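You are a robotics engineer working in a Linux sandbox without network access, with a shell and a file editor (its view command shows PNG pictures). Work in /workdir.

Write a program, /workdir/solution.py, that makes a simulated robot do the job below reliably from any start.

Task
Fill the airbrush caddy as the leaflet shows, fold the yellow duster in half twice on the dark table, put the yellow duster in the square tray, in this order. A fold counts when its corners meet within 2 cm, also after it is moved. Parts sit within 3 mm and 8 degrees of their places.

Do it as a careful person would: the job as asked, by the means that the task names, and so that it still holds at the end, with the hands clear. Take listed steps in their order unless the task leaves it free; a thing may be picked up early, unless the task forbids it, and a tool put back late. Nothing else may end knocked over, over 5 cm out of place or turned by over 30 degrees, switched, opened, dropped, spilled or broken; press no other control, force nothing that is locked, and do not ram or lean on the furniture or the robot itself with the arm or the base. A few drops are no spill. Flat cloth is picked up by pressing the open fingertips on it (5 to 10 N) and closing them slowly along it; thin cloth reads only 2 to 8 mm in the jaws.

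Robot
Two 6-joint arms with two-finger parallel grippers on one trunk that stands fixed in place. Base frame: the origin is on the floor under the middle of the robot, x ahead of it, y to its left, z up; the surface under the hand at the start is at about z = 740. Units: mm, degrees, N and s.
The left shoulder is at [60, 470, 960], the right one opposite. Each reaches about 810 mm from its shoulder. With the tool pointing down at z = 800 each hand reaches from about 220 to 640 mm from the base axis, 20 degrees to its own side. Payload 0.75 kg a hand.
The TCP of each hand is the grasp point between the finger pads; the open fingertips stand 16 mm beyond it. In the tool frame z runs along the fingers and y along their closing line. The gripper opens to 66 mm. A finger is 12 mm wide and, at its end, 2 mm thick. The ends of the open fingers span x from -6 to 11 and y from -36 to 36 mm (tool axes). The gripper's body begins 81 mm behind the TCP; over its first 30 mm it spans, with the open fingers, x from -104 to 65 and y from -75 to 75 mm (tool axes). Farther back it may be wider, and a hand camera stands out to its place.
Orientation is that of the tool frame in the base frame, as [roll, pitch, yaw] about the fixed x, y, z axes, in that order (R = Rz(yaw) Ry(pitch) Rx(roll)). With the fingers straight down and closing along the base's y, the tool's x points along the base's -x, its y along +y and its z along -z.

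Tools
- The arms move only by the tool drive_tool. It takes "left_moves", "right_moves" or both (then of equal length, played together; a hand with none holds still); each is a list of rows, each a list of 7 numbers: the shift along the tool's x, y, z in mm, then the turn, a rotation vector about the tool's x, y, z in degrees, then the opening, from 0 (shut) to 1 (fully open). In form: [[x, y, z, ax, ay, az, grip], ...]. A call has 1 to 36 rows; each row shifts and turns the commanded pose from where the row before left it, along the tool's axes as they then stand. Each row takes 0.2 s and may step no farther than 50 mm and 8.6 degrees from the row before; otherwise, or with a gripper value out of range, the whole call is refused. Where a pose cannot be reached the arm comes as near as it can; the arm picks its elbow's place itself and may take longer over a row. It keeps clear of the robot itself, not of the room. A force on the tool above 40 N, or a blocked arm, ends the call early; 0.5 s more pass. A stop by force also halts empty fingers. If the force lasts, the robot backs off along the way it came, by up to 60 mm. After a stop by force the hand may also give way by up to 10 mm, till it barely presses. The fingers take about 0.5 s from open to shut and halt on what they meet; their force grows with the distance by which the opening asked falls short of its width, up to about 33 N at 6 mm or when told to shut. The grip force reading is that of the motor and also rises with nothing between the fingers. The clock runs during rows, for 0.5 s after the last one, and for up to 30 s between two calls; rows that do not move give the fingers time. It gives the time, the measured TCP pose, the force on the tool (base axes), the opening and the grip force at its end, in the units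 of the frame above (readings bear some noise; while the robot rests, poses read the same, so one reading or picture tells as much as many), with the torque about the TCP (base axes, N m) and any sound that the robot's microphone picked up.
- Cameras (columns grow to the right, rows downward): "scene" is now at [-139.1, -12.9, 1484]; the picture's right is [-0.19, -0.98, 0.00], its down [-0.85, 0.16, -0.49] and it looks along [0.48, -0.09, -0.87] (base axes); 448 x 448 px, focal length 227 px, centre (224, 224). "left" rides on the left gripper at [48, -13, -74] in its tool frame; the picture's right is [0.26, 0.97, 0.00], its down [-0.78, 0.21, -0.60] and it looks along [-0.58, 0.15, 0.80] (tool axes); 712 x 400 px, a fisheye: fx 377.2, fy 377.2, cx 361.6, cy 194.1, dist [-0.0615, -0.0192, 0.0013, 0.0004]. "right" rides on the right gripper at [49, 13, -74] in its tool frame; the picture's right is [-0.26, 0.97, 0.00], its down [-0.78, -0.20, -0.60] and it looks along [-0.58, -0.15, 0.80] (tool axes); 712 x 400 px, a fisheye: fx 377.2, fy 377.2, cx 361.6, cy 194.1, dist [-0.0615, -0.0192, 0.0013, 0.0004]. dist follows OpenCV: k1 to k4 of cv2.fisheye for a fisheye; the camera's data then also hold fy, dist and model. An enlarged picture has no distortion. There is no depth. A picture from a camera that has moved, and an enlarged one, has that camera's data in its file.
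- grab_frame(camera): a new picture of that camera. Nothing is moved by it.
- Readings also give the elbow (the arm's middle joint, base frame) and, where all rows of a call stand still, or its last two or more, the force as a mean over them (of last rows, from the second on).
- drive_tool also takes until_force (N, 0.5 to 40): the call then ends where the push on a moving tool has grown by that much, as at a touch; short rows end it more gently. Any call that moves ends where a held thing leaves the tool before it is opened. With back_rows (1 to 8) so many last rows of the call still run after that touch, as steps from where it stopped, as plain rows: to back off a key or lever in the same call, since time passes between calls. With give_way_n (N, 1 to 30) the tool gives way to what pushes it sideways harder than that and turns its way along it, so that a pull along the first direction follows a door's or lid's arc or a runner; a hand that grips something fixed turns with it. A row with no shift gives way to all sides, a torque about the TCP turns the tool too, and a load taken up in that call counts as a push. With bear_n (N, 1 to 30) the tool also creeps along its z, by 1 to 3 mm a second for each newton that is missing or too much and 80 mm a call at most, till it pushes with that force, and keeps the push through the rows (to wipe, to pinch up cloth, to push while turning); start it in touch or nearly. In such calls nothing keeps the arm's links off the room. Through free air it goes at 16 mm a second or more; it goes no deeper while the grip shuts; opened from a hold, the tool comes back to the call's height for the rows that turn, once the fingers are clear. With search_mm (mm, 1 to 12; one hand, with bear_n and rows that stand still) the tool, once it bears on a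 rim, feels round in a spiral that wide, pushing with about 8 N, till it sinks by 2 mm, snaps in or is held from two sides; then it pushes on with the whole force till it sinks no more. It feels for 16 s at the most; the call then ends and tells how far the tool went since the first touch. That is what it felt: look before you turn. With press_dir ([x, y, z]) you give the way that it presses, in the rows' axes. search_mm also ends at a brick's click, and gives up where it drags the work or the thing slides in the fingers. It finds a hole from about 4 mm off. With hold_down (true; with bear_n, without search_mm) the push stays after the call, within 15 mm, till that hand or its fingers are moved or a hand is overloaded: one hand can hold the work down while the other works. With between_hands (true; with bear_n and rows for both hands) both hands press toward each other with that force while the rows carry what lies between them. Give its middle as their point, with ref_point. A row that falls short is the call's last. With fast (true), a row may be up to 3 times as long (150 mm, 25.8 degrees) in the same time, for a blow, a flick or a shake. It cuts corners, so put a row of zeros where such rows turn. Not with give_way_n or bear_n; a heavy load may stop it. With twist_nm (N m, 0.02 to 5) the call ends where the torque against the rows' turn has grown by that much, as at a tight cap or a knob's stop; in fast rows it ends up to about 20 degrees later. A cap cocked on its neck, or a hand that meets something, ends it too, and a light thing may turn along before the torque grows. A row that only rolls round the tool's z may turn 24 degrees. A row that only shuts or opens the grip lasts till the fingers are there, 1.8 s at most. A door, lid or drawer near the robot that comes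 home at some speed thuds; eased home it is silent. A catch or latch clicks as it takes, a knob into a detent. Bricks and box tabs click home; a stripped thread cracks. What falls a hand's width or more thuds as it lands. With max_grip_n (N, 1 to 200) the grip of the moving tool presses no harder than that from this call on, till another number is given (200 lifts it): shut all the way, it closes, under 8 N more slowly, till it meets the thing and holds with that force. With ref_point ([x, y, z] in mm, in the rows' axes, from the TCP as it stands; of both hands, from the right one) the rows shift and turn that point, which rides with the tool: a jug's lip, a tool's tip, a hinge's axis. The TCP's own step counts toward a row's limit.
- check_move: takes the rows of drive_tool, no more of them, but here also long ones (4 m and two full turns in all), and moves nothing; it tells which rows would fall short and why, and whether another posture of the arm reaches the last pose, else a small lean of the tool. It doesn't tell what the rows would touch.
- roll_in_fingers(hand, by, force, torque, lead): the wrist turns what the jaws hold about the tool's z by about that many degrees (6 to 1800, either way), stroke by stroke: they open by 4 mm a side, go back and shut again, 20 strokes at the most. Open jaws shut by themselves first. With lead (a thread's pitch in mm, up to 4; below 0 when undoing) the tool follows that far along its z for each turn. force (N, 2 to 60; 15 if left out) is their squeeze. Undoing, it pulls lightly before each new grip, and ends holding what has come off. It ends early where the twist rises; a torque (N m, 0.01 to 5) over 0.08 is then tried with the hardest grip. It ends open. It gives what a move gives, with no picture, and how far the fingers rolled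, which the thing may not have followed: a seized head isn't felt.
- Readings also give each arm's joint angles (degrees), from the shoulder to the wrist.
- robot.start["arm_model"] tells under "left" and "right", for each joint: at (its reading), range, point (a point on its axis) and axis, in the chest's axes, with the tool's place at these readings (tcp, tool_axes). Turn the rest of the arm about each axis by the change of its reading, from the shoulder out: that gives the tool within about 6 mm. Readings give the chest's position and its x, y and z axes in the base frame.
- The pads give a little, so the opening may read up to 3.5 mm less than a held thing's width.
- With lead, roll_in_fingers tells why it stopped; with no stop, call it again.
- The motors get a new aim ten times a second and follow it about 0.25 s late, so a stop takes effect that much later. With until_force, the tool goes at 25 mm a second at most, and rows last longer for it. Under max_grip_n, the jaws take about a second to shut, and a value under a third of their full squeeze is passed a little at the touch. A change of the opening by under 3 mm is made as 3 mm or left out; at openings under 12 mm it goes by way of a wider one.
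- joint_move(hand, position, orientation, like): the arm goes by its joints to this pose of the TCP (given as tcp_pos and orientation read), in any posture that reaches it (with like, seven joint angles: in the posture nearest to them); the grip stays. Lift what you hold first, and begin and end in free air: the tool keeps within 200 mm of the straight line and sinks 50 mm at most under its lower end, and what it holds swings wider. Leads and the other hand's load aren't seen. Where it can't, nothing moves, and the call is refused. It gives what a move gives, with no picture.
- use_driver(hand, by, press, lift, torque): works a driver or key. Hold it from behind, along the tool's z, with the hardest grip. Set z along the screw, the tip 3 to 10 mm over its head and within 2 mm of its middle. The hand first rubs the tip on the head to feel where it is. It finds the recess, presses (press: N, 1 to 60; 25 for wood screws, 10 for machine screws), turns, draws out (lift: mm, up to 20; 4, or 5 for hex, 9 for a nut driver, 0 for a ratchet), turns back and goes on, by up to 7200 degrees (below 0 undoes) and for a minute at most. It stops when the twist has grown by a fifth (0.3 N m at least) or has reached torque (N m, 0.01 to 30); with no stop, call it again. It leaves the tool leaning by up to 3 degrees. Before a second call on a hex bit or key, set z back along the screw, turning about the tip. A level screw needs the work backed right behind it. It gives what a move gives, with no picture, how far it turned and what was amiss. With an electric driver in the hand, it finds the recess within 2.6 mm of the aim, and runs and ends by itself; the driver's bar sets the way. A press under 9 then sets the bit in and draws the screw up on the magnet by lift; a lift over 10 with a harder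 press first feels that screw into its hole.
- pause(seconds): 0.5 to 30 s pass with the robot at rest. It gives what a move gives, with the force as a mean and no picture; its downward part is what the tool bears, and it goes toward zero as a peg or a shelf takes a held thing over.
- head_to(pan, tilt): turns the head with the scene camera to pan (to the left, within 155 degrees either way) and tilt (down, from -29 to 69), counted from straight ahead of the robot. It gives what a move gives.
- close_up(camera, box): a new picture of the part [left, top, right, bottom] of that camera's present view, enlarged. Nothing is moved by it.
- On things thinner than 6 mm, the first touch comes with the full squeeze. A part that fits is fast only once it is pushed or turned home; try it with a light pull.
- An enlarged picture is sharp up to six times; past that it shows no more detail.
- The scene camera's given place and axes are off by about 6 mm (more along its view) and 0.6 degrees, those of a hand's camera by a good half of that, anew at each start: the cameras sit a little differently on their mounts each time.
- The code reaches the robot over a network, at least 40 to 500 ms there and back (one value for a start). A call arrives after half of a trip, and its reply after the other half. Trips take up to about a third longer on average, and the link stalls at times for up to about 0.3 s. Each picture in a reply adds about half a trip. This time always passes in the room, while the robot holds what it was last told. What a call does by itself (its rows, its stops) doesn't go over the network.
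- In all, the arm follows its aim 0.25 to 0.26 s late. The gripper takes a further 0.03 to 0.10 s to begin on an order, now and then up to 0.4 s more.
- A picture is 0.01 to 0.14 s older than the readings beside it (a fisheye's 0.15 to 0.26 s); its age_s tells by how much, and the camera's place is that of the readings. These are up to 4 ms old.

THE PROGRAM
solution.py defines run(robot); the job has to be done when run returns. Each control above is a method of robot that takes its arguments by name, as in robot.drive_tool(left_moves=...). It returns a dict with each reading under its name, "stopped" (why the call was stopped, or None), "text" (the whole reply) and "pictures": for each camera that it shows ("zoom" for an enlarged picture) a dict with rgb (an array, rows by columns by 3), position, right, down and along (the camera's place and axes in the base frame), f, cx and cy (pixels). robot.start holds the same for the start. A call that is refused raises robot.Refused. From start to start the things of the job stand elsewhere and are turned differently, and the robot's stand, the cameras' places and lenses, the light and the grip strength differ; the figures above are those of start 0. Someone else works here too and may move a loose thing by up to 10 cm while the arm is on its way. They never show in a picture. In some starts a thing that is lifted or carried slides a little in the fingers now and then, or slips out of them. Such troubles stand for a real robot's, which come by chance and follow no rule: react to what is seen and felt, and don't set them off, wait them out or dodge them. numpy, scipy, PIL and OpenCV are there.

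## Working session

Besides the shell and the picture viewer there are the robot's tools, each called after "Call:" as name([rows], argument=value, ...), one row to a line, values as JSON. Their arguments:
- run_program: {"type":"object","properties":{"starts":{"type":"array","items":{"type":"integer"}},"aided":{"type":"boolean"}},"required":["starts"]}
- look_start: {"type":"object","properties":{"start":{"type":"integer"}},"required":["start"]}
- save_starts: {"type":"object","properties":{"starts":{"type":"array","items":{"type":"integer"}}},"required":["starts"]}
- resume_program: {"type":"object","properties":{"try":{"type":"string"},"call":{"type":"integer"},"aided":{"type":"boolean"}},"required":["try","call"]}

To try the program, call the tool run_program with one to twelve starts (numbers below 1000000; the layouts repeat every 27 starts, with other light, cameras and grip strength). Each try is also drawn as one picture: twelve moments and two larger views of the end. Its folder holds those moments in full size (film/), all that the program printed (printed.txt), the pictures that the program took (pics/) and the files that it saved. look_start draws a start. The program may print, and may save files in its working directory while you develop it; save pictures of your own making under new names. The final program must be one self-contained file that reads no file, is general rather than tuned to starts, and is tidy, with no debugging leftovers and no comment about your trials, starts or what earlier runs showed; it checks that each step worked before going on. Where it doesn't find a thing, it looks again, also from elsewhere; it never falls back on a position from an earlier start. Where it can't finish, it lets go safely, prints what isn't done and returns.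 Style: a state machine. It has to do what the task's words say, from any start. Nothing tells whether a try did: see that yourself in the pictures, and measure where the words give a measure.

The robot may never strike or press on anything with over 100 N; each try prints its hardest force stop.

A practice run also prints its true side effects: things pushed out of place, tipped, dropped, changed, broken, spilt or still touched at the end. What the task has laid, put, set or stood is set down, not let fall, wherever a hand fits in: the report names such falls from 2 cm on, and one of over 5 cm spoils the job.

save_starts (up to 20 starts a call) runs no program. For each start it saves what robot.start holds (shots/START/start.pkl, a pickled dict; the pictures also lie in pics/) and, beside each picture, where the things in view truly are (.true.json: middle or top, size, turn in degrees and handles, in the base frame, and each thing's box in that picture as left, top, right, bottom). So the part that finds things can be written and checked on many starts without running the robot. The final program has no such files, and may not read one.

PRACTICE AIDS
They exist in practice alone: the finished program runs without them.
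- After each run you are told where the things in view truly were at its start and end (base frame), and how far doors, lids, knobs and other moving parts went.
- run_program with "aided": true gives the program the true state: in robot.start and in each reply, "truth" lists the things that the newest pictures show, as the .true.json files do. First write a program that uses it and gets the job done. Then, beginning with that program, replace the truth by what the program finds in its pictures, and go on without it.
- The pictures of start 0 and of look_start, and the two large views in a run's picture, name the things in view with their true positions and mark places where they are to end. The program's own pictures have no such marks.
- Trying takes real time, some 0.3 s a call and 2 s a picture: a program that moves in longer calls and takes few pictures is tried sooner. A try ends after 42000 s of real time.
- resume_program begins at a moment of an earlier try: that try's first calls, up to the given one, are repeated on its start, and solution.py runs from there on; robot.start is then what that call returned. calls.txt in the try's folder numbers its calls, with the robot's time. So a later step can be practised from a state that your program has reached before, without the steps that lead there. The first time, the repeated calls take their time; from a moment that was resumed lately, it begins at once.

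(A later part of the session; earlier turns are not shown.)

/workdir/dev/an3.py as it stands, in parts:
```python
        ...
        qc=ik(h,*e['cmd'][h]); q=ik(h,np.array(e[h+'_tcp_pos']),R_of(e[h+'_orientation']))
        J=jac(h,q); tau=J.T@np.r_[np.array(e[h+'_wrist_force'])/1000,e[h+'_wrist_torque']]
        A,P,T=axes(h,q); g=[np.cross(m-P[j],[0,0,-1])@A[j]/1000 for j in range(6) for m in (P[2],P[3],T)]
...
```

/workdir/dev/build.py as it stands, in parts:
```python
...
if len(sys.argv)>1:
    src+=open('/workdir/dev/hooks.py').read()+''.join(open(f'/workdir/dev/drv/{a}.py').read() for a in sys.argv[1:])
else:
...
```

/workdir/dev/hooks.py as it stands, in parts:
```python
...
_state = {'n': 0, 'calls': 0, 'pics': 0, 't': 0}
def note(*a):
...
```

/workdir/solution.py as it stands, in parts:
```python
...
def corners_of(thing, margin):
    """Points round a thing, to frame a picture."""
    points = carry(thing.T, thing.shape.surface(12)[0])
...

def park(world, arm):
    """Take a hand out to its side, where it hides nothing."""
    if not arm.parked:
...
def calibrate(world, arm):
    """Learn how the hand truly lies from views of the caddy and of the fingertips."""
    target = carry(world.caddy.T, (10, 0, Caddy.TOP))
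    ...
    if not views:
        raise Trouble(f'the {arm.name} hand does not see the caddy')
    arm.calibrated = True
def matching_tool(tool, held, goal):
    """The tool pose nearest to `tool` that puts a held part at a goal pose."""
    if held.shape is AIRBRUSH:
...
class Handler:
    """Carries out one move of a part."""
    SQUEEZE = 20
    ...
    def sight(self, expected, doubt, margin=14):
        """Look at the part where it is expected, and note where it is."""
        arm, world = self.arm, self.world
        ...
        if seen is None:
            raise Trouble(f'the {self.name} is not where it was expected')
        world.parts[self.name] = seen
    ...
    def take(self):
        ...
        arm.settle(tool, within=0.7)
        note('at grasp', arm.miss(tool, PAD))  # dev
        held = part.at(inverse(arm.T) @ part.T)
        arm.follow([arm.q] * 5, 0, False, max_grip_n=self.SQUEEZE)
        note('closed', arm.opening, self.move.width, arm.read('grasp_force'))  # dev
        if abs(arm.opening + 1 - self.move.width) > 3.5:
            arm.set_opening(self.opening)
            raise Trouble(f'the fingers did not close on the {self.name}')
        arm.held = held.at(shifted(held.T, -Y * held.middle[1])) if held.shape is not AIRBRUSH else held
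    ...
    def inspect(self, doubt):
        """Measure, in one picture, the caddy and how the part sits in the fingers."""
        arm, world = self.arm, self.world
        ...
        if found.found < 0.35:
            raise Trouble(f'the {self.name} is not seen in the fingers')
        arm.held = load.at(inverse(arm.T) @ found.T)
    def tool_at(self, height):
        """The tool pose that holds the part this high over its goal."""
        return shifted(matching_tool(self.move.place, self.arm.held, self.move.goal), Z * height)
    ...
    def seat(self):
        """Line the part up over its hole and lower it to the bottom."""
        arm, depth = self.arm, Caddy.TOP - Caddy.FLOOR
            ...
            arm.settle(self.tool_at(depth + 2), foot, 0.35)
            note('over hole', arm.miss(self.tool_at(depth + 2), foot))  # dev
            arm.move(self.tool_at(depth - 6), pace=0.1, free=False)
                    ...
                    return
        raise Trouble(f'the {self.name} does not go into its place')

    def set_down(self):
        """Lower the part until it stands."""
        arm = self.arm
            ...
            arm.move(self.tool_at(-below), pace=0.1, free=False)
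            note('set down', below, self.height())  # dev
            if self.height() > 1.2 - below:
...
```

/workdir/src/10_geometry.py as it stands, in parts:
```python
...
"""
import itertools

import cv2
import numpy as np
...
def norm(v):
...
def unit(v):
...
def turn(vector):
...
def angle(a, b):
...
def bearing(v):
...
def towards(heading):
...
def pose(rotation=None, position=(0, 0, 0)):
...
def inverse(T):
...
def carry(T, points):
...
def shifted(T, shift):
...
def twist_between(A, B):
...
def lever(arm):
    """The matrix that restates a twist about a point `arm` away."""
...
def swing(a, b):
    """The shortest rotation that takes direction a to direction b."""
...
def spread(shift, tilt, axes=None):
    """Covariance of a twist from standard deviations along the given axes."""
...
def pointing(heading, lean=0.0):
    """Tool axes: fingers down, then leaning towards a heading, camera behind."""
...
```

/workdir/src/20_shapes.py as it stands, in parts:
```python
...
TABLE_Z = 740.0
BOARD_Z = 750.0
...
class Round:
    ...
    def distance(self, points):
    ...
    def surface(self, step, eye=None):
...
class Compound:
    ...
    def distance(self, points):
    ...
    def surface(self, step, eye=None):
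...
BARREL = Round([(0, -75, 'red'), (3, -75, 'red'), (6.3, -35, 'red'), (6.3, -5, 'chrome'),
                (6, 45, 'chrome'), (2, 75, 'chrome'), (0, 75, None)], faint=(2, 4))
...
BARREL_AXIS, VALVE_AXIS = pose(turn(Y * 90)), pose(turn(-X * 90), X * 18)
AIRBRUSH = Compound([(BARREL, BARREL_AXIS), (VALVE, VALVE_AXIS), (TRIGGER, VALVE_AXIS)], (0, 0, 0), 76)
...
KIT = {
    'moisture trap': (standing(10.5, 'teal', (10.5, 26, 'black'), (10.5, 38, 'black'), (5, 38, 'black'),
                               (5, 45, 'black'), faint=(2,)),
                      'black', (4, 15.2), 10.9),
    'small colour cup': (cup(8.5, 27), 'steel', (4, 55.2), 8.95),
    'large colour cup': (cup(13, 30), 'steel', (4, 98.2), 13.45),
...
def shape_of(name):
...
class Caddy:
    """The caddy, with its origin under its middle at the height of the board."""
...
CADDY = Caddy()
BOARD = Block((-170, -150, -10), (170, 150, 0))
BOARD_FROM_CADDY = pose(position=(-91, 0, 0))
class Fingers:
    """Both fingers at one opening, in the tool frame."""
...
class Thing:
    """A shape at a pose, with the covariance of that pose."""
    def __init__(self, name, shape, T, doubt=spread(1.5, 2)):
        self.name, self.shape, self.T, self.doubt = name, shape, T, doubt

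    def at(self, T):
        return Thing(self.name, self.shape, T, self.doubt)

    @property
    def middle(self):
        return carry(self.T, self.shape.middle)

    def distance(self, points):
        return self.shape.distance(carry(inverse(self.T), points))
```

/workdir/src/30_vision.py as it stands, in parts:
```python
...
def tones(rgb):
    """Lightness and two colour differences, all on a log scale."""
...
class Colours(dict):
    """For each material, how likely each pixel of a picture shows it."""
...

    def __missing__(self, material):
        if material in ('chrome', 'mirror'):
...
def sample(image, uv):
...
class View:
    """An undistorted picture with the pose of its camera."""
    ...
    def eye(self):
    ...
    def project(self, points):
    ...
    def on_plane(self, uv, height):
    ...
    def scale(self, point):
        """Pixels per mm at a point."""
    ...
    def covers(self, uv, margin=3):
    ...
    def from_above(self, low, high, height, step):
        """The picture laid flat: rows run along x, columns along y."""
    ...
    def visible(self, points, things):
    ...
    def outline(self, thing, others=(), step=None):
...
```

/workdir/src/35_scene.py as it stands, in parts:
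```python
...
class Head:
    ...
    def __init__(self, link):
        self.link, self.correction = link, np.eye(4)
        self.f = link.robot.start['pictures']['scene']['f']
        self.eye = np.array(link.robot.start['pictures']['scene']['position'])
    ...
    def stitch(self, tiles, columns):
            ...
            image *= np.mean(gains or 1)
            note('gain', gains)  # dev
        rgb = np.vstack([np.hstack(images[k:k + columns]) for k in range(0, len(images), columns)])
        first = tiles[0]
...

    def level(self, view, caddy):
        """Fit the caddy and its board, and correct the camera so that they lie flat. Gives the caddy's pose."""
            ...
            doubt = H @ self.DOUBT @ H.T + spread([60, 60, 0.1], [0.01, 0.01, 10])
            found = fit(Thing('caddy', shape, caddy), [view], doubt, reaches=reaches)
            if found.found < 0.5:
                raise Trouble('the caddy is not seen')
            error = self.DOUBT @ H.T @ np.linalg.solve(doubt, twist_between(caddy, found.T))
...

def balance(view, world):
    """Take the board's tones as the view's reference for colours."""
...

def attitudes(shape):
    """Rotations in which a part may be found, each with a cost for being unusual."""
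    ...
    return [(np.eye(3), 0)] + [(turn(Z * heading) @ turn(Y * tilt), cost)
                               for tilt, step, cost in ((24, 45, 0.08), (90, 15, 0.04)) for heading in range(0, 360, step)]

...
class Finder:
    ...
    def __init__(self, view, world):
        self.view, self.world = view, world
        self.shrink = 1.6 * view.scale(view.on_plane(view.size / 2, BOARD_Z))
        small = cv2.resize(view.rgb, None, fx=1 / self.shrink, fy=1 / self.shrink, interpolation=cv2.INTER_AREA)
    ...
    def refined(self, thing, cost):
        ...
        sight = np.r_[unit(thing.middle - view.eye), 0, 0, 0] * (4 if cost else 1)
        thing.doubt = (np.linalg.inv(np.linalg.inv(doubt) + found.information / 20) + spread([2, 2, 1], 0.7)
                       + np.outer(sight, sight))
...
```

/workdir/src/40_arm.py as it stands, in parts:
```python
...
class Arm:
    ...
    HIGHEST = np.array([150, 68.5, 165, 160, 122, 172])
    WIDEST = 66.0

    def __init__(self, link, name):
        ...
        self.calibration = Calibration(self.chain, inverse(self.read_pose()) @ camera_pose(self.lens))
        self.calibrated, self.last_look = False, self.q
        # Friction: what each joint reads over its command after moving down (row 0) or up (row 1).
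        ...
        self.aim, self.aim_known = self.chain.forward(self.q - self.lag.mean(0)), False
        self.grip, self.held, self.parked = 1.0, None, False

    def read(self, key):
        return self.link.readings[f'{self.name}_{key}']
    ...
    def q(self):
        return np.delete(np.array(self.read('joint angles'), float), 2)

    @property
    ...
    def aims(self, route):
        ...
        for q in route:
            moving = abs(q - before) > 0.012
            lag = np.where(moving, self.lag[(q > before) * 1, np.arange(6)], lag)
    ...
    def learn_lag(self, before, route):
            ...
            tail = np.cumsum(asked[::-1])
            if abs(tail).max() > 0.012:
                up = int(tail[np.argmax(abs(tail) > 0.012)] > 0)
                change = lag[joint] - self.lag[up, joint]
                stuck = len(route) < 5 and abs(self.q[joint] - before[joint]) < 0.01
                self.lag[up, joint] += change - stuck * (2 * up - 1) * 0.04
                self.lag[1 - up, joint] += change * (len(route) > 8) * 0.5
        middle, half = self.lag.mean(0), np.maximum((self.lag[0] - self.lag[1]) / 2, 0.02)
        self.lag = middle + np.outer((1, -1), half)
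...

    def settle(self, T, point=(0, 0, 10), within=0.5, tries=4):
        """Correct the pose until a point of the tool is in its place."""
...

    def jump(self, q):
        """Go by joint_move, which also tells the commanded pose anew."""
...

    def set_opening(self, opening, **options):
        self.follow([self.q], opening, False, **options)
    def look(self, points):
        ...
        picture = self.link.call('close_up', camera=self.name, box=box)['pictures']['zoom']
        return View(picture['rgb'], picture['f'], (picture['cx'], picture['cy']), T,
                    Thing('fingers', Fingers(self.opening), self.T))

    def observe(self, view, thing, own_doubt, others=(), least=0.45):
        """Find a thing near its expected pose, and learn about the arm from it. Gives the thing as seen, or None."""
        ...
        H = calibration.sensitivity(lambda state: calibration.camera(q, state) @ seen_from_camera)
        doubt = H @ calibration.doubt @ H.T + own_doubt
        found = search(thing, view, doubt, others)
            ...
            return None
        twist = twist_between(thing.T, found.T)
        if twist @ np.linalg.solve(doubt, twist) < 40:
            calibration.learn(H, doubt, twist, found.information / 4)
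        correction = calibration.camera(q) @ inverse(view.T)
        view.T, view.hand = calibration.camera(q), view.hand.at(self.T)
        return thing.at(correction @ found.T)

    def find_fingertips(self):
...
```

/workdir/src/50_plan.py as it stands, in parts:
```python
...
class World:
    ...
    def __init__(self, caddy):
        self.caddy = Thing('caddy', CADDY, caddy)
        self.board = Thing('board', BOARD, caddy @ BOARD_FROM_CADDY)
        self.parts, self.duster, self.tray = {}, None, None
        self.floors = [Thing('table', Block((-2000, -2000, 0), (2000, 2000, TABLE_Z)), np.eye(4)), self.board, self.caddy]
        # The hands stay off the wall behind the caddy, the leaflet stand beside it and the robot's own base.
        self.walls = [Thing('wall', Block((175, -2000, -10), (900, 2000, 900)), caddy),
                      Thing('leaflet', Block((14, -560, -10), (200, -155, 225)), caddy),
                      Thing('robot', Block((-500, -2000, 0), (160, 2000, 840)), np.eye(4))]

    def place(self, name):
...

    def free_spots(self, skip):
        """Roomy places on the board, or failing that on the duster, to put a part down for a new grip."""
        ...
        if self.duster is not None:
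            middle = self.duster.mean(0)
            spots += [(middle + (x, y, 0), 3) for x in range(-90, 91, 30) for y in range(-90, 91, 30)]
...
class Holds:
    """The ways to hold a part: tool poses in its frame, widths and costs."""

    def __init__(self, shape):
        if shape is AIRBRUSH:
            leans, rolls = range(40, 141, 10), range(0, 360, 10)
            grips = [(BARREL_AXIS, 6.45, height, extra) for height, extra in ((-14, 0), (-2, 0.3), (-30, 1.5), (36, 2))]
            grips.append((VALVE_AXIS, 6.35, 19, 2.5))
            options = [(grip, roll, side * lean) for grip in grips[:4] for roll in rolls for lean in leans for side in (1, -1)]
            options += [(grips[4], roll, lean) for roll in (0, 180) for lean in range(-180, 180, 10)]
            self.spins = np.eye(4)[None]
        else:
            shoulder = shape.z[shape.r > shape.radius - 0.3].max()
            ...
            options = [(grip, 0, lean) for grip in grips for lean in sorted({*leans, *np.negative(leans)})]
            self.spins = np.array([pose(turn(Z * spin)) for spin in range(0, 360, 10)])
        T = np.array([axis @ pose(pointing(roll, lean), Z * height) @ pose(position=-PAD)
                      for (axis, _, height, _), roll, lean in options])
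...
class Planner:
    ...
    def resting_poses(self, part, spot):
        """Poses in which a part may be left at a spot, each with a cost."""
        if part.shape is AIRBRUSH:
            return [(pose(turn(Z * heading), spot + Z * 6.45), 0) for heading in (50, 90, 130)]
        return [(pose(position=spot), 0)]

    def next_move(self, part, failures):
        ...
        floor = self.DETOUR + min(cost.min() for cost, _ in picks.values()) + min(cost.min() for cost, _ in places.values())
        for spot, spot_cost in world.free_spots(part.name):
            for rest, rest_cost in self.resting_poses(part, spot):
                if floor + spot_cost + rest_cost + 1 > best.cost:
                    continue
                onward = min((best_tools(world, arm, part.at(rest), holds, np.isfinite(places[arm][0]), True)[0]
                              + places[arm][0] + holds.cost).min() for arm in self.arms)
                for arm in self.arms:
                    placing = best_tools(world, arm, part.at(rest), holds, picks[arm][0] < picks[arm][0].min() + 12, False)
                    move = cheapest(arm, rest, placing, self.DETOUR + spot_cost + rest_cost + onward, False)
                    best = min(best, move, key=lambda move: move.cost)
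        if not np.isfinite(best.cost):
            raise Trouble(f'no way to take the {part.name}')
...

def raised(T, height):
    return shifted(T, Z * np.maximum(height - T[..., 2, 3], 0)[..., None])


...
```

```bash
cd /workdir; python - <<'E'
p='src/35_scene.py'; s=open(p).read()
s=s.replace("            note('gain', gains)  # dev\n","").replace("(90, 15, 0.04)","(90, 15, 0.08)")
a=s.index("def balance("); b=s.index("def attitudes(")
s=s[:a]+'''def board_tones(view, world):
    """The board's tones in a view: the reference for that camera's colours."""
    grid = np.stack(np.meshgrid(np.linspace(-160, 10, 18), np.linspace(-140, 140, 28), 0), -1).reshape(-1, 3)
    points = carry(world.board.T, grid)
    points = points[view.visible(points, world.others())]
    if len(points) < 40:
        return None
    return np.median(sample(view.sharp, view.project(points)), 0) / View.EDGE_WEIGHTS


def balance(view, reference):
    """Set a view's reference tones; its exposure is the one that best explains the backdrops."""
    pixels = view.sharp[::12, ::12].reshape(-1, 3) / View.EDGE_WEIGHTS - reference
    exposures = np.arange(-0.6, 0.61, 0.05, dtype=np.float32)[:, None] * np.float32(X)
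    fitness = [np.log(Colours(pixels - exposure).backdrop).mean() - exposure[0] ** 2 for exposure in exposures]
    view.balance = reference + exposures[np.argmax(fitness)]


'''+s[b:]
s=s.replace('''        self.view, self.world = view, world
        self.shrink = 1.6 * view.scale(view.on_plane(view.size / 2, BOARD_Z))''','''        self.view, self.world = view, world
        self.shrink = max(1.6 * view.scale(view.on_plane(view.size / 2, BOARD_Z)), 1)''')
s=s.replace("        thing.doubt = (np","        thing.plain = not cost\n        thing.doubt = (np")
s+='''

class Flat:
    """A thin thing with a closed outline in its xy plane."""

    def __init__(self, outline):
        self.outline, self.middle, self.reach = outline, outline.mean(0), 0

    def edges(self, eye, step):
        return self.outline, unit(np.roll(self.outline, -2, 0) - np.roll(self.outline, 2, 0))


class Cloth:
    """The duster's outline and corners as a view shows them, taken to lie at one height."""

    def __init__(self, view, height=TABLE_Z + 1):
        low = np.array([150, -800])
        flat, covered = view.from_above(low, (850, 700), height, 1)
        likeness = Colours(tones(cv2.GaussianBlur(flat, (0, 0), 0.8)) - view.balance).yellowness * covered
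        mask = cv2.morphologyEx((likeness > 0.5).astype(np.uint8), cv2.MORPH_OPEN, np.ones((3, 3), np.uint8))
        contours = cv2.findContours(mask, cv2.RETR_EXTERNAL, cv2.CHAIN_APPROX_NONE)[0]
        if not contours or max(map(cv2.contourArea, contours)) < 6000:
            raise Trouble('the duster is not seen')
        contour = max(contours, key=cv2.contourArea)
        self.area = cv2.contourArea(contour)
        self.whole = view.covers(view.project(np.c_[contour[:, 0, ::-1] + low, np.full(len(contour), height)]), 6).all()
        rim = np.c_[contour[:, 0, ::-1] + low, np.full(len(contour), height)]
        self.middle = rim.mean(0)
        self.outline = rim + unit(rim - self.middle) * 0.5
        heading = (-cv2.minAreaRect(contour)[2] + 45) % 90 - 45
        # Near right, far right, far left, near left.
        self.corners = np.array([self.outline[np.argmax(self.outline @ towards(heading + diagonal))]
                                 for diagonal in (-135, -45, 45, 135)])

    def landmark(self):
        smooth = sum(np.roll(self.outline, k, 0) for k in range(-2, 3))[::4] / 5
        return Thing('duster', Flat(smooth - self.middle), pose(position=self.middle), spread([1.5, 1.5, 1], 0.3))
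'''
open(p,'w').write(s)

p='src/30_vision.py'; s=open(p).read()
s=s.replace('''    def __missing__(self, material):''','''    @property
    def yellowness(self):
        """1 on yellow cloth in any light, 0 on wood and on grey."""
        return np.clip((self.image[..., 2] - 0.35) / 0.4, 0, 1) * (abs(self.image[..., 1] - 0.22) < 0.17)

    def __missing__(self, material):''')
open(p,'w').write(s)
p='src/20_shapes.py'; s=open(p).read()
s=s.replace('''        self.name, self.shape, self.T, self.doubt = name, shape, T, doubt
''','''        self.name, self.shape, self.T, self.doubt = name, shape, T, doubt
        self.plain = True       # whether it is beyond doubt which way up it is
''')
open(p,'w').write(s)

p='src/40_arm.py'; s=open(p).read()
s=s.replace('''        return np.delete(np.array(self.read('joint angles'), float), 2)
''','''        coarse = np.delete(np.array(self.read('joint angles'), float), 2)
        fine = self.chain.joints(self.read_pose())
        return fine if abs(fine - coarse).max() < 2 else coarse
''')
s=s.replace('''    @property
    def opening(self):''','''    def uncertainty(self, T):
        """The standard deviation of the tool's place at a pose, in mm."""
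        q = self.calibration.joints(T)
        H = self.calibration.sensitivity(lambda state: self.calibration.tool(q, state))[:3]
        return np.sqrt(np.linalg.eigvalsh(H @ self.calibration.doubt @ H.T)[-1])

    @property
    def opening(self):''')
s=s.replace("moving = abs(q - before) > 0.012","moving = abs(q - before) > self.LEAST_STEP").replace("abs(tail).max() > 0.012","abs(tail).max() > self.LEAST_STEP").replace("abs(tail) > 0.012","abs(tail) > self.LEAST_STEP")
s=s.replace("    WIDEST = 66.0\n","    WIDEST, LEAST_STEP = 66.0, 0.025\n")
s=s.replace('''                stuck = len(route) < 5 and abs(self.q[joint] - before[joint]) < 0.01
                self.lag[up, joint] += change - stuck * (2 * up - 1) * 0.04
                self.lag[1 - up, joint] += change * (len(route) > 8) * 0.5
''','''                self.lag[up, joint] += 0.6 * change
                self.lag[1 - up, joint] += 0.3 * change * (len(route) > 8)
''')
a=s.index("    def settle("); b=s.index("    def jump(")
s=s[:a]+'''    def settle(self, T, point=(0, 0, 10), within=0.6, tries=3):
        """Correct the pose until a point of the tool is in its place; the wrist, which sticks, is left alone."""
        if norm(twist_between(self.T, T)[3:]) > 1.5:
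            self.move(T, pace=0.3)
        for _ in range(tries):
            q, miss = self.q, self.miss(T, point)
            if norm(miss * (1, 1, 0.5)) < within:
                break
            now = carry(self.T, point)
            J = np.array([carry(self.calibration.tool(q + step), point) - now for step in np.eye(6)[:3]]).T
            step = np.r_[np.linalg.solve(J.T @ J + 0.3 * np.eye(3), J.T @ miss), 0, 0, 0]
            self.follow(q + step * np.array([[0.5], [1]]))

'''+s[b:]
s=s.replace('''        return View(picture['rgb'], picture['f'], (picture['cx'], picture['cy']), T,
                    Thing('fingers', Fingers(self.opening), self.T))
''','''        view = View(picture['rgb'], picture['f'], (picture['cx'], picture['cy']), T,
                    Thing('fingers', Fingers(self.opening), self.T))
        balance(view, self.tones)
        return view
''')
s=s.replace("        self.grip, self.held, self.parked = 1.0, None, False\n","        self.grip, self.held, self.parked = 1.0, None, False\n        self.tones = np.float32([5.25, -0.04, 0])\n")
s=s.replace('''    def observe(self, view, thing, own_doubt, others=(), least=0.45):''','''    def observe(self, view, thing, others=(), least=0.5):''').replace("H @ calibration.doubt @ H.T + own_doubt","H @ calibration.doubt @ H.T + thing.doubt")
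s=s.replace('''        twist = twist_between(thing.T, found.T)
        if twist @ np.linalg.solve(doubt, twist) < 40:
            calibration.learn(H, doubt, twist, found.information / 4)
''','''        if surprise(thing.T, found.T, doubt) < 45:
            calibration.learn(H, doubt, twist_between(thing.T, found.T), found.information / 4)
''')
s=s.replace('''        return thing.at(correction @ found.T)
''','''        seen = thing.at(correction @ found.T)
        seen.doubt = np.linalg.inv(np.linalg.inv(thing.doubt) + found.information / 20) + spread(0.7, 0.7)
        return seen
''')
s=s.replace('''    def set_opening(self''','''    def bear(self, force, direction=-Z, rows=3, **options):
        """Stand still and push along a direction with a force."""
        return self.follow([self.q] * rows, free=False, expect_stop=True, bear_n=force,
                           press_dir=(direction @ self.T[:3, :3]).tolist(), **options)

    def set_opening(self''')
open(p,'w').write(s)

p='src/50_plan.py'; s=open(p).read()
s=s.replace('''        self.caddy = Thing('caddy', CADDY, caddy)
        self.board = Thing('board', BOARD, caddy @ BOARD_FROM_CADDY)
        self.parts, self.duster, self.tray = {}, None, None
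''','''        self.parts, self.duster, self.tray = {}, None, None
        self.set_caddy(caddy)

    def set_caddy(self, caddy):
        self.caddy = Thing('caddy', CADDY, caddy, spread(0.15, 0.08))
        self.board = Thing('board', BOARD, caddy @ BOARD_FROM_CADDY)
''')
s=s.replace("middle = self.duster.mean(0)","middle = self.duster.middle")
s=s.replace("[(BARREL_AXIS, 6.45, height, extra) for height, extra in ((-14, 0), (-2, 0.3), (-30, 1.5), (36, 2))]","[(BARREL_AXIS, 6.3, height, extra) for height, extra in ((-11, 0), (2, 0.3), (-28, 1.5), (36, 2))]").replace("(VALVE_AXIS, 6.35, 19, 2.5)","(VALVE_AXIS, 5.5, 18, 2.5)")
s=s.replace('''            return [(pose(turn(Z * heading), spot + Z * 6.45), 0) for heading in (50, 90, 130)]
        return [(pose(position=spot), 0)]''','''            flat = [pose(turn(Z * heading), spot + Z * BARREL.radius) for heading in range(30, 390, 30)]
            flat = [T for T in flat if self.world.has_room(part.at(T))]
            # Let go with its valve up, the airbrush rolls over by itself.
            return [(T, [(shifted(T, Z * roll / 12) @ pose(turn(X * roll)), roll / 25) for roll in (0, 25, 50, 68)])
                    for T in flat]
        return [(pose(position=spot), [(pose(position=spot), 0)])]''')
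s=s.replace('''        """Poses in which a part may be left at a spot, each with a cost."""''','''        """Poses in which a part may rest at a spot, each with the poses to let go at and their costs."""''')
a=s.index("        for spot, spot_cost in world.free_spots"); b=s.index("        if not np.isfinite(best.cost)")
s=s[:a]+'''        for spot, spot_cost in world.free_spots(part.name):
            for rest, releases in self.resting_poses(part, spot):
                if floor + spot_cost + 1.5 > best.cost:
                    continue
                onward = min((best_tools(world, arm, part.at(rest), holds, np.isfinite(places[arm][0]), True)[0]
                              + places[arm][0] + holds.cost).min() for arm in self.arms)
                for arm, (release, extra) in itertools.product(self.arms, releases):
                    extra += self.DETOUR + spot_cost + onward
                    placing = best_tools(world, arm, part.at(release), holds, picks[arm][0] + extra < best.cost, False)
                    best = min(best, cheapest(arm, release, placing, extra, False), key=lambda move: move.cost)
'''+s[b:]
s=s.replace('''    def free_spots(self, skip):''','''    def has_room(self, part):
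        """Whether a part would lie flat at its pose, with room round it."""
        points = carry(part.T, part.shape.surface(8)[0])
        ground = np.min([floor.distance(points * (1, 1, 0) + Z * 900) for floor in self.floors[:2]], 0)
        return np.ptp(ground) < 2 and all(other.distance(points).min() > 14 for other in self.others(part.name) + [self.caddy])

    def free_spots(self, skip):''').replace("ground = np.min([floor.distance(points * (1, 1, 0) + Z * 900) for floor in self.floors[:2]], 0)\n        return np.ptp(ground) < 2 and","on_board = self.board.distance(points * (1, 1, 0) + Z * (BOARD_Z - 5)) < 0\n        return on_board.all() == on_board.any() and")
open(p,'w').write(s)
E
cat > src/60_parts.py <<'E'


# ------------------------------------------------------- handling the parts

def frame_round(thing, margin):
    """Points round a thing, to frame a picture."""
    points = carry(thing.T, thing.shape.surface(12)[0])
    return np.concatenate([points + step * margin for step in (X, -X, Y, -Y)])


def frame_at(point, half):
    return point + half * np.array([X + Y, X - Y, Y - X, -X - Y])


def park(world, arm):
    """Take a hand out to its side, where it hides nothing."""
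    if not arm.parked:
        goal = pose(pointing(0), (330, 540 * arm.side, 1050))
        if world is None:
            arm.jump(arm.chain.joints(goal))
        else:
            travel(world, arm, goal, arm.WIDEST)
        arm.parked = True


def hover(world, arm, target, distance, turned=0, lean=0):
    """Bring the hand camera over a target, at a distance that is safe for what is known of the arm."""
    heading = bearing(target - arm.chain.shoulder) + turned
    unsure = arm.uncertainty(viewpoint(world, arm, target, distance, heading, lean, 20))
    goal = viewpoint(world, arm, target, distance, heading, lean, min(10 + 3 * unsure, 80))
    travel(world, arm, goal, arm.WIDEST, min(12 + 2 * unsure, 35))


def calibrate(world, arm):
    """Learn how the hand truly lies from views of the caddy and of the fingertips."""
    target = carry(world.caddy.T, (10, 0, Caddy.TOP))
    frame = carry(world.caddy.T, list(itertools.product((-150, 110), (-150, 150), (15,))))
    views, fingertips = 0, False
    for turned, lean in ((0, 10), (50, 10), (-155, -25), (-40, 20), (20, 0), (0, 25)):
        hover(world, arm, target, 250, turned, lean)
        fingertips = fingertips or arm.find_fingertips()
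        view = arm.look(frame)
        if arm.observe(view, world.caddy, world.others()) is not None:
            views, reference = views + 1, board_tones(view, world)
            arm.tones = arm.tones if reference is None else reference
        note('calibrate', arm.name, views, fingertips, arm.tones, arm.calibration.state[:6])  # dev
        if views >= 3 and fingertips:
            break
    if not views:
        raise Trouble(f'the {arm.name} hand does not see the caddy')
    arm.calibrated = True


def calibrate_over_duster(world, arm, views):
    """Extend what is known of the arm to its postures over the duster."""
    for turned, lean in ((0, 0), (-50 * arm.side, 15), (40 * arm.side, -10))[:views]:
        hover(world, arm, world.duster.middle, 260, turned, lean)
        arm.observe(arm.look(world.duster.corners), world.duster.landmark(), world.others())


def examine(world, arm, name):
    """Find out from close by how a part lies."""
    part = world.parts[name]
    for turned in (0, -70 * arm.side, 50 * arm.side):
        hover(world, arm, part.middle, 130 + part.shape.reach, turned)
        view = arm.look(frame_at(part.middle, part.shape.reach + 22))
        seen = Finder(view, world).find([name]).get(name)
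        if seen is not None and norm(seen.middle - part.middle) < 40:
            seen.plain, world.parts[name] = True, seen
            return
    raise Trouble(f'the {name} is not where it was seen')


def matching_tool(tool, held, goal):
    """The tool pose nearest to `tool` that puts a held part at a goal pose."""
    if held.shape is AIRBRUSH:
        return goal @ inverse(held.T)
    rotation = swing(tool[:3, :3] @ held.T[:3, 2], goal[:3, 2]) @ tool[:3, :3]
    return pose(rotation, goal[:3, 3] - rotation @ held.T[:3, 3])


class Handler:
    """Carries out one move of a part."""
    SQUEEZE = 20
    DEPTH = Caddy.TOP - Caddy.FLOOR

    def __init__(self, world, move):
        self.world, self.move, self.arm, self.name = world, move, move.arm, move.part.name
        self.opening = move.width + PLAY

    def run(self):
        self.take()
        self.bring()
        if self.move.final and self.name in KIT:
            self.seat()
        else:
            self.set_down()
        self.release()

    def sight(self, margin):
        """Look at the part where it is expected, and note where it is."""
        arm, world, expected = self.arm, self.world, self.world.parts[self.name]
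        view, others = arm.look(frame_round(expected, margin)), world.others(self.name) + [world.caddy]
        seen = arm.observe(view, expected, others)
        note('  merit', seen and merit_of(view, seen, others), seen and np.array(seen.why), view.balance)  # dev
        if seen is None or view.edge_match(seen, others) < 0.25:
            raise Trouble(f'the {self.name} is not where it was expected')
        world.parts[self.name] = seen
        return seen

    def take(self):
        arm, world, part = self.arm, self.world, self.move.part
        held = part.at(inverse(self.move.pick) @ part.T)
        unsure = arm.uncertainty(self.move.pick)
        tool, wide = self.move.pick, min(self.opening + 24, arm.WIDEST)
        travel(world, arm, clear_above(world, arm, tool, hand_cloud(arm, wide), least=38 + 3 * unsure), wide)
        tool = matching_tool(tool, held, self.sight(10 + 2 * unsure).T)
        arm.move(shifted(tool, Z * 24), self.opening)
        arm.settle(shifted(tool, Z * 24), within=1.5)
        part = self.sight(8)
        tool = matching_tool(tool, held, part.T)
        arm.move(shifted(tool, Z), pace=0.3)
        arm.settle(tool, PAD, within=0.9)
        note('at grasp', unsure, arm.miss(tool, PAD))  # dev
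        if norm(arm.miss(tool, PAD)) > 4:
            raise Trouble(f'the fingers do not get round the {self.name}')
        held = part.at(inverse(arm.T) @ part.T)
        arm.follow([arm.q] * 5, 0, False, max_grip_n=self.SQUEEZE)
        note('closed', arm.opening, self.move.width, arm.read('grasp_force'))  # dev
        if abs(arm.opening + 1 - self.move.width) > 3.5:
            arm.set_opening(self.opening)
            raise Trouble(f'the fingers did not close on the {self.name}')
        arm.held = held.at(shifted(held.T, -Y * held.middle[1])) if held.shape is not AIRBRUSH else held
        del world.parts[self.name]

    def inspect(self, doubt):
        """Measure, in one picture, the caddy and how the part sits in the fingers."""
        arm, world = self.arm, self.world
        arm.check_hold(self.move.width)
        load = arm.held.at(arm.T @ arm.held.T)
        frame = frame_round(load, 6)
        if self.move.final:
            frame = np.vstack([frame, self.move.goal[:3, 3] + [(x, y, 12) for x in (-42, 42) for y in (-55, 55)]])
        view = arm.look(frame)
        if self.move.final and arm.observe(view, world.caddy, world.others() + [load], least=0.4) is None:
            raise Trouble('the caddy is not where it was')
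        load = arm.held.at(arm.T @ arm.held.T)
        pad = lever(load.T[:3, 3] - carry(arm.T, PAD))
        doubt = pad @ spread(np.multiply((1, 0.4, 1), doubt), np.multiply((0.6, 2.5, 0.6), doubt), arm.T[:3, :3]) @ pad.T
        found = search(load, view, doubt, world.others() + [world.caddy])
        note('in hand', twist_between(arm.held.T, inverse(arm.T) @ found.T), round(found.found, 2), arm.opening)  # dev
        if found.found < 0.35:
            raise Trouble(f'the {self.name} is not seen in the fingers')
        arm.held = load.at(inverse(arm.T) @ found.T)

    def tool_at(self, height):
        """The tool pose that holds the part this high over its goal."""
        return shifted(matching_tool(self.move.place, self.arm.held, self.move.goal), Z * height)

    def height(self):
        return (self.arm.T @ self.arm.held.T)[2, 3] - self.move.goal[2, 3]

    def bring(self):
        arm, world = self.arm, self.world
        cloud = np.vstack([hand_cloud(arm, self.move.width), carry(arm.held.T, arm.held.shape.surface(9)[0])])
        travel(world, arm, clear_above(world, arm, self.tool_at(0), cloud))
        self.inspect(2)

    def seat(self):
        """Line the part up over its hole and lower it to the bottom."""
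        arm, depth = self.arm, self.DEPTH
        for attempt in range(4):
            arm.move(self.tool_at(depth + 6), pace=0.4)
            self.inspect(0.7)
            foot = arm.held.T[:3, 3]
            arm.move(self.tool_at(depth + 3), pace=0.3)
            arm.settle(self.tool_at(depth + 2.5), foot)
            note('over hole', arm.miss(self.tool_at(depth + 2.5), foot))  # dev
            arm.move(self.tool_at(depth - 6), pace=0.1, free=False)
            note('entered', self.height(), arm.miss(self.tool_at(0), foot), arm.read('wrist_force'))  # dev
            if self.height() > depth - 3 and attempt:
                arm.bear(6, search_mm=4)
                note('searched', self.height(), arm.miss(self.tool_at(0), foot), arm.link.readings['text'][:400])  # dev
            if 1 < self.height() < depth - 3:
                arm.move(self.tool_at(-2), pace=0.15, free=False)
                note('bottom', self.height(), arm.miss(self.tool_at(0), foot), arm.read('wrist_force'))  # dev
            if self.height() < 3:
                return
        raise Trouble(f'the {self.name} does not go into its place')

    def set_down(self):
        """Lower the part until it stands."""
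        arm = self.arm
        arm.move(self.tool_at(7), pace=0.4)
        self.inspect(0.7)
        arm.move(self.tool_at(3), pace=0.3)
        arm.settle(self.tool_at(2.5), arm.held.T[:3, 3], 0.6 if self.move.final else 1.5)
        arm.move(self.tool_at(-0.5), pace=0.1, free=False)
        note('set down', self.height(), arm.miss(self.tool_at(0), PAD))  # dev

    def release(self):
        """Open the fingers, draw back and see how the part has come to rest."""
        arm, world = self.arm, self.world
        arm.check_hold(self.move.width)
        expected = Thing(self.name, arm.held.shape, world.place(self.name) if self.move.final else self.move.goal)
        arm.follow([arm.q] * 3, np.linspace(self.move.width, self.opening, 3), False)
        arm.held, world.parts[self.name] = None, expected
        arm.move(clear_above(world, arm, arm.T, hand_cloud(arm, self.opening), least=30), pace=0.25)
        if self.move.final or self.name in KIT:
            self.sight(14)
        else:
            expected.plain = False
E
cat > src/80_job.py <<'E'


# ----------------------------------------------------------------- the job

class Job:
    """The state machine. Each state is a method that gives the next state."""
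    PARTS = ['airbrush', *KIT]
    WORK_AREA = [np.array([500, y, BOARD_Z]) for y in (130, -250, 480)]

    def __init__(self, robot):
        self.link = Link(robot)
        self.head, self.arms = Head(self.link), [Arm(self.link, name) for name in ('left', 'right')]
        self.world = self.planner = self.view = None
        self.placed, self.failures, self.undone = [], Counter(), []

    def run(self):
        state = self.survey
        while state is not None:
            try:
                state = state()
            except Trouble as trouble:
                note('TROUBLE', state.__name__, trouble)  # dev
                state = self.after(trouble, state)
        if self.undone:
            print('Not done:', '; '.join(self.undone))

    @property
    def waiting(self):
        """The parts that still have to go in, in the leaflet's order."""
        return [name for name in self.PARTS if name not in self.placed and self.failures[name] < 7]

    def after(self, trouble, state):
        """Count a failure and choose the state that recovers from it."""
        if state == self.fill and self.waiting:
            self.failures[self.waiting[0]] += 1
            return self.free_hands
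        self.failures[state.__name__] += 1
        if self.failures[state.__name__] < 4:
            return self.free_hands
        self.undone.append(str(trouble))
        return None

    def alone(self, arm):
        """Get one arm ready to work, with the other out of its way."""
        for other in self.arms:
            if other is not arm:
                park(self.world, other)
        if not arm.calibrated:
            calibrate(self.world, arm)
            if arm.side < 0 and self.world.duster is not None:
                calibrate_over_duster(self.world, arm, 2)
        return arm

    def look_over(self, target):
        """A view of the scene camera with both hands out of it."""
        for arm in self.arms:
            park(self.world, arm)
        view = self.head.survey(target)
        balance(view, self.head.tones)
        return view

    def locate_caddy(self):
        for target in self.WORK_AREA:
            view = self.look_over(target)
            try:
                if self.world is not None and self.head.confirms(view, self.world):
                    return view
                caddy = self.head.level(view, find_caddy(view))
            except Trouble:
                continue
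            if self.world is None:
                self.world = World(caddy)
                self.planner = Planner(self.world, self.arms)
            self.world.set_caddy(caddy)
            for name in self.placed:
                self.world.parts[name] = self.world.parts[name].at(self.world.place(name))
            reference = board_tones(view, self.world)
            self.head.tones = view.balance = self.head.tones if reference is None else reference
            return view
        raise Trouble('the caddy is not found')

    def survey(self):
        """Find the caddy, the duster and every part that is not yet in its place."""
        view = self.locate_caddy()
        world = self.world
        try:
            world.duster = Cloth(view)
        except Trouble:
            world.duster = None
        loose = [name for name in self.PARTS if name not in self.placed]
        world.parts = {name: world.parts[name] for name in self.placed}
        for name in loose:
            part = Thing(name, shape_of(name), world.place(name))
            if self.failures[name] and merit_of(view, part, world.others() + [world.caddy]) > 0.85:
                world.parts[name] = part
        world.parts.update(Finder(view, world).find([name for name in loose if name not in world.parts]))
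        return self.fill if all(name in world.parts for name in self.waiting) else self.seek

    def seek(self):
        """Look for missing parts to both sides, then from above with a hand camera."""
        world = self.world
        spots = carry(world.caddy.T, [(x, y, 0) for y in (0, 190, -190, -380) for x in (-190, -20)])
        for index, target in enumerate(self.WORK_AREA[1:] + list(spots)):
            missing = [name for name in self.waiting if name not in world.parts]
            if not missing:
                break
            if index < 2:
                view = self.look_over(target)
            else:
                arm = self.alone(self.arms[int(target[1] < -100)])
                hover(world, arm, target, 300)
                view = arm.look(frame_at(target, 130))
            world.parts.update(Finder(view, world).find(missing))
        return self.fill

    def fill(self):
        """Take the next part one move nearer to its place."""
        if not self.waiting:
            return self.finish
        name, world = self.waiting[0], self.world
        if name not in world.parts:
            raise Trouble(f'the {name} is not found')
        if not world.parts[name].plain:
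            examine(world, self.alone(self.arms[int(world.parts[name].middle[1] < -120)]), name)
        move = self.planner.next_move(world.parts[name], self.failures[name])
        note('PLAN', name, move.arm.name, move.final, move.cost, move.width, move.pick[:3, 2], move.goal[:3, 3], move.arm.calibration.joints(move.pick), move.arm.calibration.joints(move.place))  # dev
        self.alone(move.arm)
        Handler(world, move).run()
        self.failures[name] += 0.5
        off, turned = world.error(world.parts[name])
        note('RESULT', name, round(off, 1), round(turned, 1))  # dev
        if off < 2.7 and turned < 6:
            world.parts[name] = world.parts[name].at(world.place(name))
            self.placed.append(name)
        return self.fill

    def free_hands(self):
        """Put down what a hand still holds and draw it back."""
        for arm in self.arms:
            if arm.held is not None and arm.opening > 5:
                self.planner.put_aside(arm)
            arm.held = None
            if not arm.parked and self.world is not None:
                withdraw(self.world, arm)
        return self.survey

    def finish(self):
        for arm in self.arms:
            park(self.world, arm)
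        self.undone += [f'the {name} is not in the caddy' for name in self.PARTS if name not in self.placed]
        return None


def run(robot):
    Job(robot).run()
E
python - <<'E'
p='/workdir/src/80_job.py'; s=open(p).read()
s=s.replace("self.planner.put_aside(arm)","Handler(self.world, self.planner.aside(arm)).put()")
open(p,'w').write(s)
p='/workdir/src/60_parts.py'; s=open(p).read()
s=s.replace('''        self.take()
        self.bring()''','''        self.take()
        self.put()

    def put(self):
        self.bring()''')
s=s.replace('''def hover(''','''def withdraw(world, arm):
    """Lift an empty hand straight up from wherever it was left."""
    if arm.T[2, 3] < BOARD_Z + 110:
        way = straight(arm.T, raised(arm.T, BOARD_Z + 110), 0.3)
        reachable = np.cumprod(arm.margin(arm.calibration.joints(way)).min(1) > -1.4) > 0
        if reachable.any():
            arm.follow(arm.route(way[reachable]), free=False)


def hover(''')
open(p,'w').write(s)
p='/workdir/src/50_plan.py'; s=open(p).read()
s=s.replace('''

def raised(T''','''
    def aside(self, arm):
        """A move that puts down, at a free spot, what the arm already holds."""
        held, moves = arm.held, []
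        hold = Holds(held.shape, (inverse(held.T), arm.opening + 1))
        for spot, spot_cost in self.world.free_spots(held.name):
            for _, releases in self.resting_poses(held, spot):
                for release, extra in releases:
                    (cost,), (tool,) = best_tools(self.world, arm, held.at(release), hold, np.ones(1, bool), False)
                    moves.append(Move(cost + spot_cost + extra, arm, held, hold.width[0], None, release, tool, False))
        best = min(moves, key=lambda move: move.cost, default=None)
        if best is None or not np.isfinite(best.cost):
            raise Trouble(f'no place to put the {held.name} down')
        return best


def raised(T''')
s=s.replace('''    """The ways to hold a part: tool poses in its frame, widths and costs."""

    def __init__(self, shape):
        if shape is AIRBRUSH:''','''    """The ways to hold a part, or only a given one: tool poses in its frame, widths and costs."""

    def __init__(self, shape, only=None):
        self.spins = np.array([pose(turn(Z * spin)) for spin in range(0, 1 if shape is AIRBRUSH else 360, 10)])
        if only:
            self.T, self.width, self.cost = only[0][None], np.array([only[1]]), np.zeros(1)
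            return
        if shape is AIRBRUSH:''').replace("            self.spins = np.eye(4)[None]\n","").replace("            self.spins = np.array([pose(turn(Z * spin)) for spin in range(0, 360, 10)])\n","")
open(p,'w').write(s)
p='/workdir/src/40_arm.py'; s=open(p).read()
s=s.replace('''    def set_opening(self''','''    def check_hold(self, width):
        if self.opening < width - 6:
            name, self.held = self.held.name, None
            raise Trouble(f'the {name} has slipped from the fingers')

    def set_opening(self''')
open(p,'w').write(s)
p='/workdir/src/35_scene.py'; s=open(p).read()
s=s.replace("        self.link, self.correction = link, np.eye(4)\n","        self.link, self.correction, self.tones = link, np.eye(4), np.float32([5.25, -0.04, 0])\n")
s=s.replace('''    def level(self''','''    def confirms(self, view, world):
        """Whether the caddy is still where it was."""
        caddy = world.caddy
        found = search(caddy, view, spread([2, 2, 0.3], [0.05, 0.05, 1]), world.others())
        return found.found > 0.5 and norm(twist_between(caddy.T, found.T) * (1, 1, 0, 0, 0, 2)) < 2

    def level(self''')
s=s.replace("Thing('caddy', shape, caddy), [view], doubt, reaches=reaches)","Thing('caddy', shape, caddy), [view], doubt, reaches=reaches)").replace("if found.found < 0.5:\n                raise Trouble('the caddy is not seen')","if found.found < 0.4:\n                raise Trouble('the caddy is not seen')")
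open(p,'w').write(s)
p='/workdir/src/10_geometry.py'; s=open(p).read()
s=s.replace("import itertools\n","import itertools\nfrom collections import Counter\n")
open(p,'w').write(s)

p='/workdir/dev/hooks.py'; s=open(p).read()
s+='''
_find = Finder.find
def _find_logged(self, names):
    t0 = time.process_time(); found = _find(self, names); v = self.view
    _state['n'] += 1; name = f"{_state['calls']:03d}_{_state['n']:03d}"; os.makedirs('ov', exist_ok=True)
    pickle.dump(dict(rgb=v.rgb, f=v.f, centre=v.centre, T=v.T, balance=v.balance, hand=v.hand and (v.hand.shape.half * 2 - 1, v.hand.T), caddy=self.world.caddy.T,
                     parts={n: p.T for n, p in self.world.parts.items()}, names=names), open(f'ov/{name}.pkl', 'wb'))
    im = (255 * (v.rgb[:, :, ::-1] / 255) ** .75).astype('u1').copy()
    for t in found.values():
        for u, w in v.project(carry(t.T, v.outline(t)[0])) - .5: cv2.circle(im, (int(u * 16), int(w * 16)), 14, (255, 0, 255), -1, cv2.LINE_AA, 4)
        rival = max([m for m, o in self.all if o.name == t.name and (norm(o.middle - t.middle) > 8 or angle(o.T[:3, 2], t.T[:3, 2]) > 30)] + [0])
        if len(names) < 3 or not t.plain or t.merit < .9 or rival > t.merit - .1:
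            note('  found', t.name, t.middle, t.T[:3, 2], round(t.merit, 2), np.array(t.why), 'rival', round(rival, 2))
    cv2.putText(im, name + ' find', (5, 22), 0, .7, (0, 255, 0), 2); cv2.imwrite(f'ov/{name}.jpg', im)
    note('FIND', len(found), 'of', len(names), [n for n in names if n not in found], round(time.process_time() - t0), 's')
    return found
Finder.find = _find_logged
def save_job(job, tag):
    link = job.link; robot, readings = link.robot, link.readings; link.robot = link.readings = None
    planner, job.planner = job.planner, None
    import sys, types, io
    class P(pickle.Pickler):
        def persistent_id(s, o):
            if isinstance(o, type) and globals().get(o.__name__) is o and o.__module__ == Job.__module__: return o.__name__
            for k in ('AIRBRUSH', 'CADDY', 'BOARD'):
                if o is globals()[k]: return k
            for k in KIT:
                if o is KIT[k][0]: return 'KIT:' + k
        def reducer_override(s, o):
            if type(o).__module__ == Job.__module__ and not isinstance(o, type): return (_blank, (type(o),), o.__dict__)
            return NotImplemented
    try: P(open(f"job_{_state['calls']}_{tag}.pkl", 'wb')).dump(job)
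    finally: link.robot, link.readings, job.planner = robot, readings, planner
import copyreg
_blank = copyreg._reconstructor.__globals__['__newobj__'] if False else __import__('operator').call
'''
s=s[:s.index("def save_job")]+'''def _freeze(o):
    for k in ('AIRBRUSH', 'CADDY', 'BOARD'):
        if o is globals()[k]: return ('@', k)
    for k in KIT:
        if o is KIT[k][0]: return ('@kit', k)
    if isinstance(o, (Link, Planner)): return ('@' + type(o).__name__,)
    if globals().get(type(o).__name__) is type(o) and hasattr(o, '__dict__') and not isinstance(o, dict): return ('@obj', type(o).__name__, _freeze(o.__dict__))
    if type(o) is dict: return {k: _freeze(v) for k, v in o.items()}
    if type(o) is list: return [_freeze(v) for v in o]
    return o
def _thaw(o, link):
    if type(o) is tuple and o and isinstance(o[0], str) and o[0][0] == '@':
        if o[0] == '@': return globals()[o[1]]
        if o[0] == '@kit': return KIT[o[1]][0]
        if o[0] == '@Link': return link
        if o[0] == '@Planner': return None
        x = object.__new__(globals()[o[1]]); x.__dict__.update(_thaw(o[2], link)); return x
    if type(o) is dict: return {k: _thaw(v, link) for k, v in o.items()}
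    if type(o) is list: return [_thaw(v, link) for v in o]
    return o
def save_job(job, tag):
    os.makedirs('jobs', exist_ok=True); pickle.dump((_freeze(job), dict(_state)), open(f"jobs/{_state['calls']}.pkl", 'wb')); note('STATE', tag)
def load_job(robot, path):
    frozen, state = pickle.load(open(path, 'rb')); link = Link(robot); job = _thaw(frozen, link); _state.update(state)
    job.planner = Planner(job.world, job.arms); return job
'''
open(p,'w').write(s)
p='/workdir/src/80_job.py'; s=open(p).read()
s=s.replace('''    def run(self):
        state = self.survey
        while state is not None:
''','''    def run(self, state):
        while state is not None:
            save_job(self, state.__name__)  # dev
''').replace("    Job(robot).run()\n","    job = Job(robot)\n    job.run(job.survey)\n")
open(p,'w').write(s)
E
echo "" > dev/drv/none.py; python dev/build.py none; cat runs/008_start12/calls.txt | head -20
```

```text
2080 lines
1 1.5 s joint_move
2 3.8 s joint_move
3 5.2 s head_to
4 5.4 s grab_frame
5 5.6 s close_up
6 5.9 s close_up
7 6.2 s close_up
8 6.5 s close_up
9 6.8 s close_up
10 7.1 s close_up
11 10.7 s drive_tool
12 10.9 s close_up
13 11.3 s close_up
14 17.7 s drive_tool
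15 17.9 s close_up
16 22.7 s drive_tool
17 27.0 s drive_tool
18 27.1 s close_up
19 32.6 s drive_tool
20 32.8 s close_up
```

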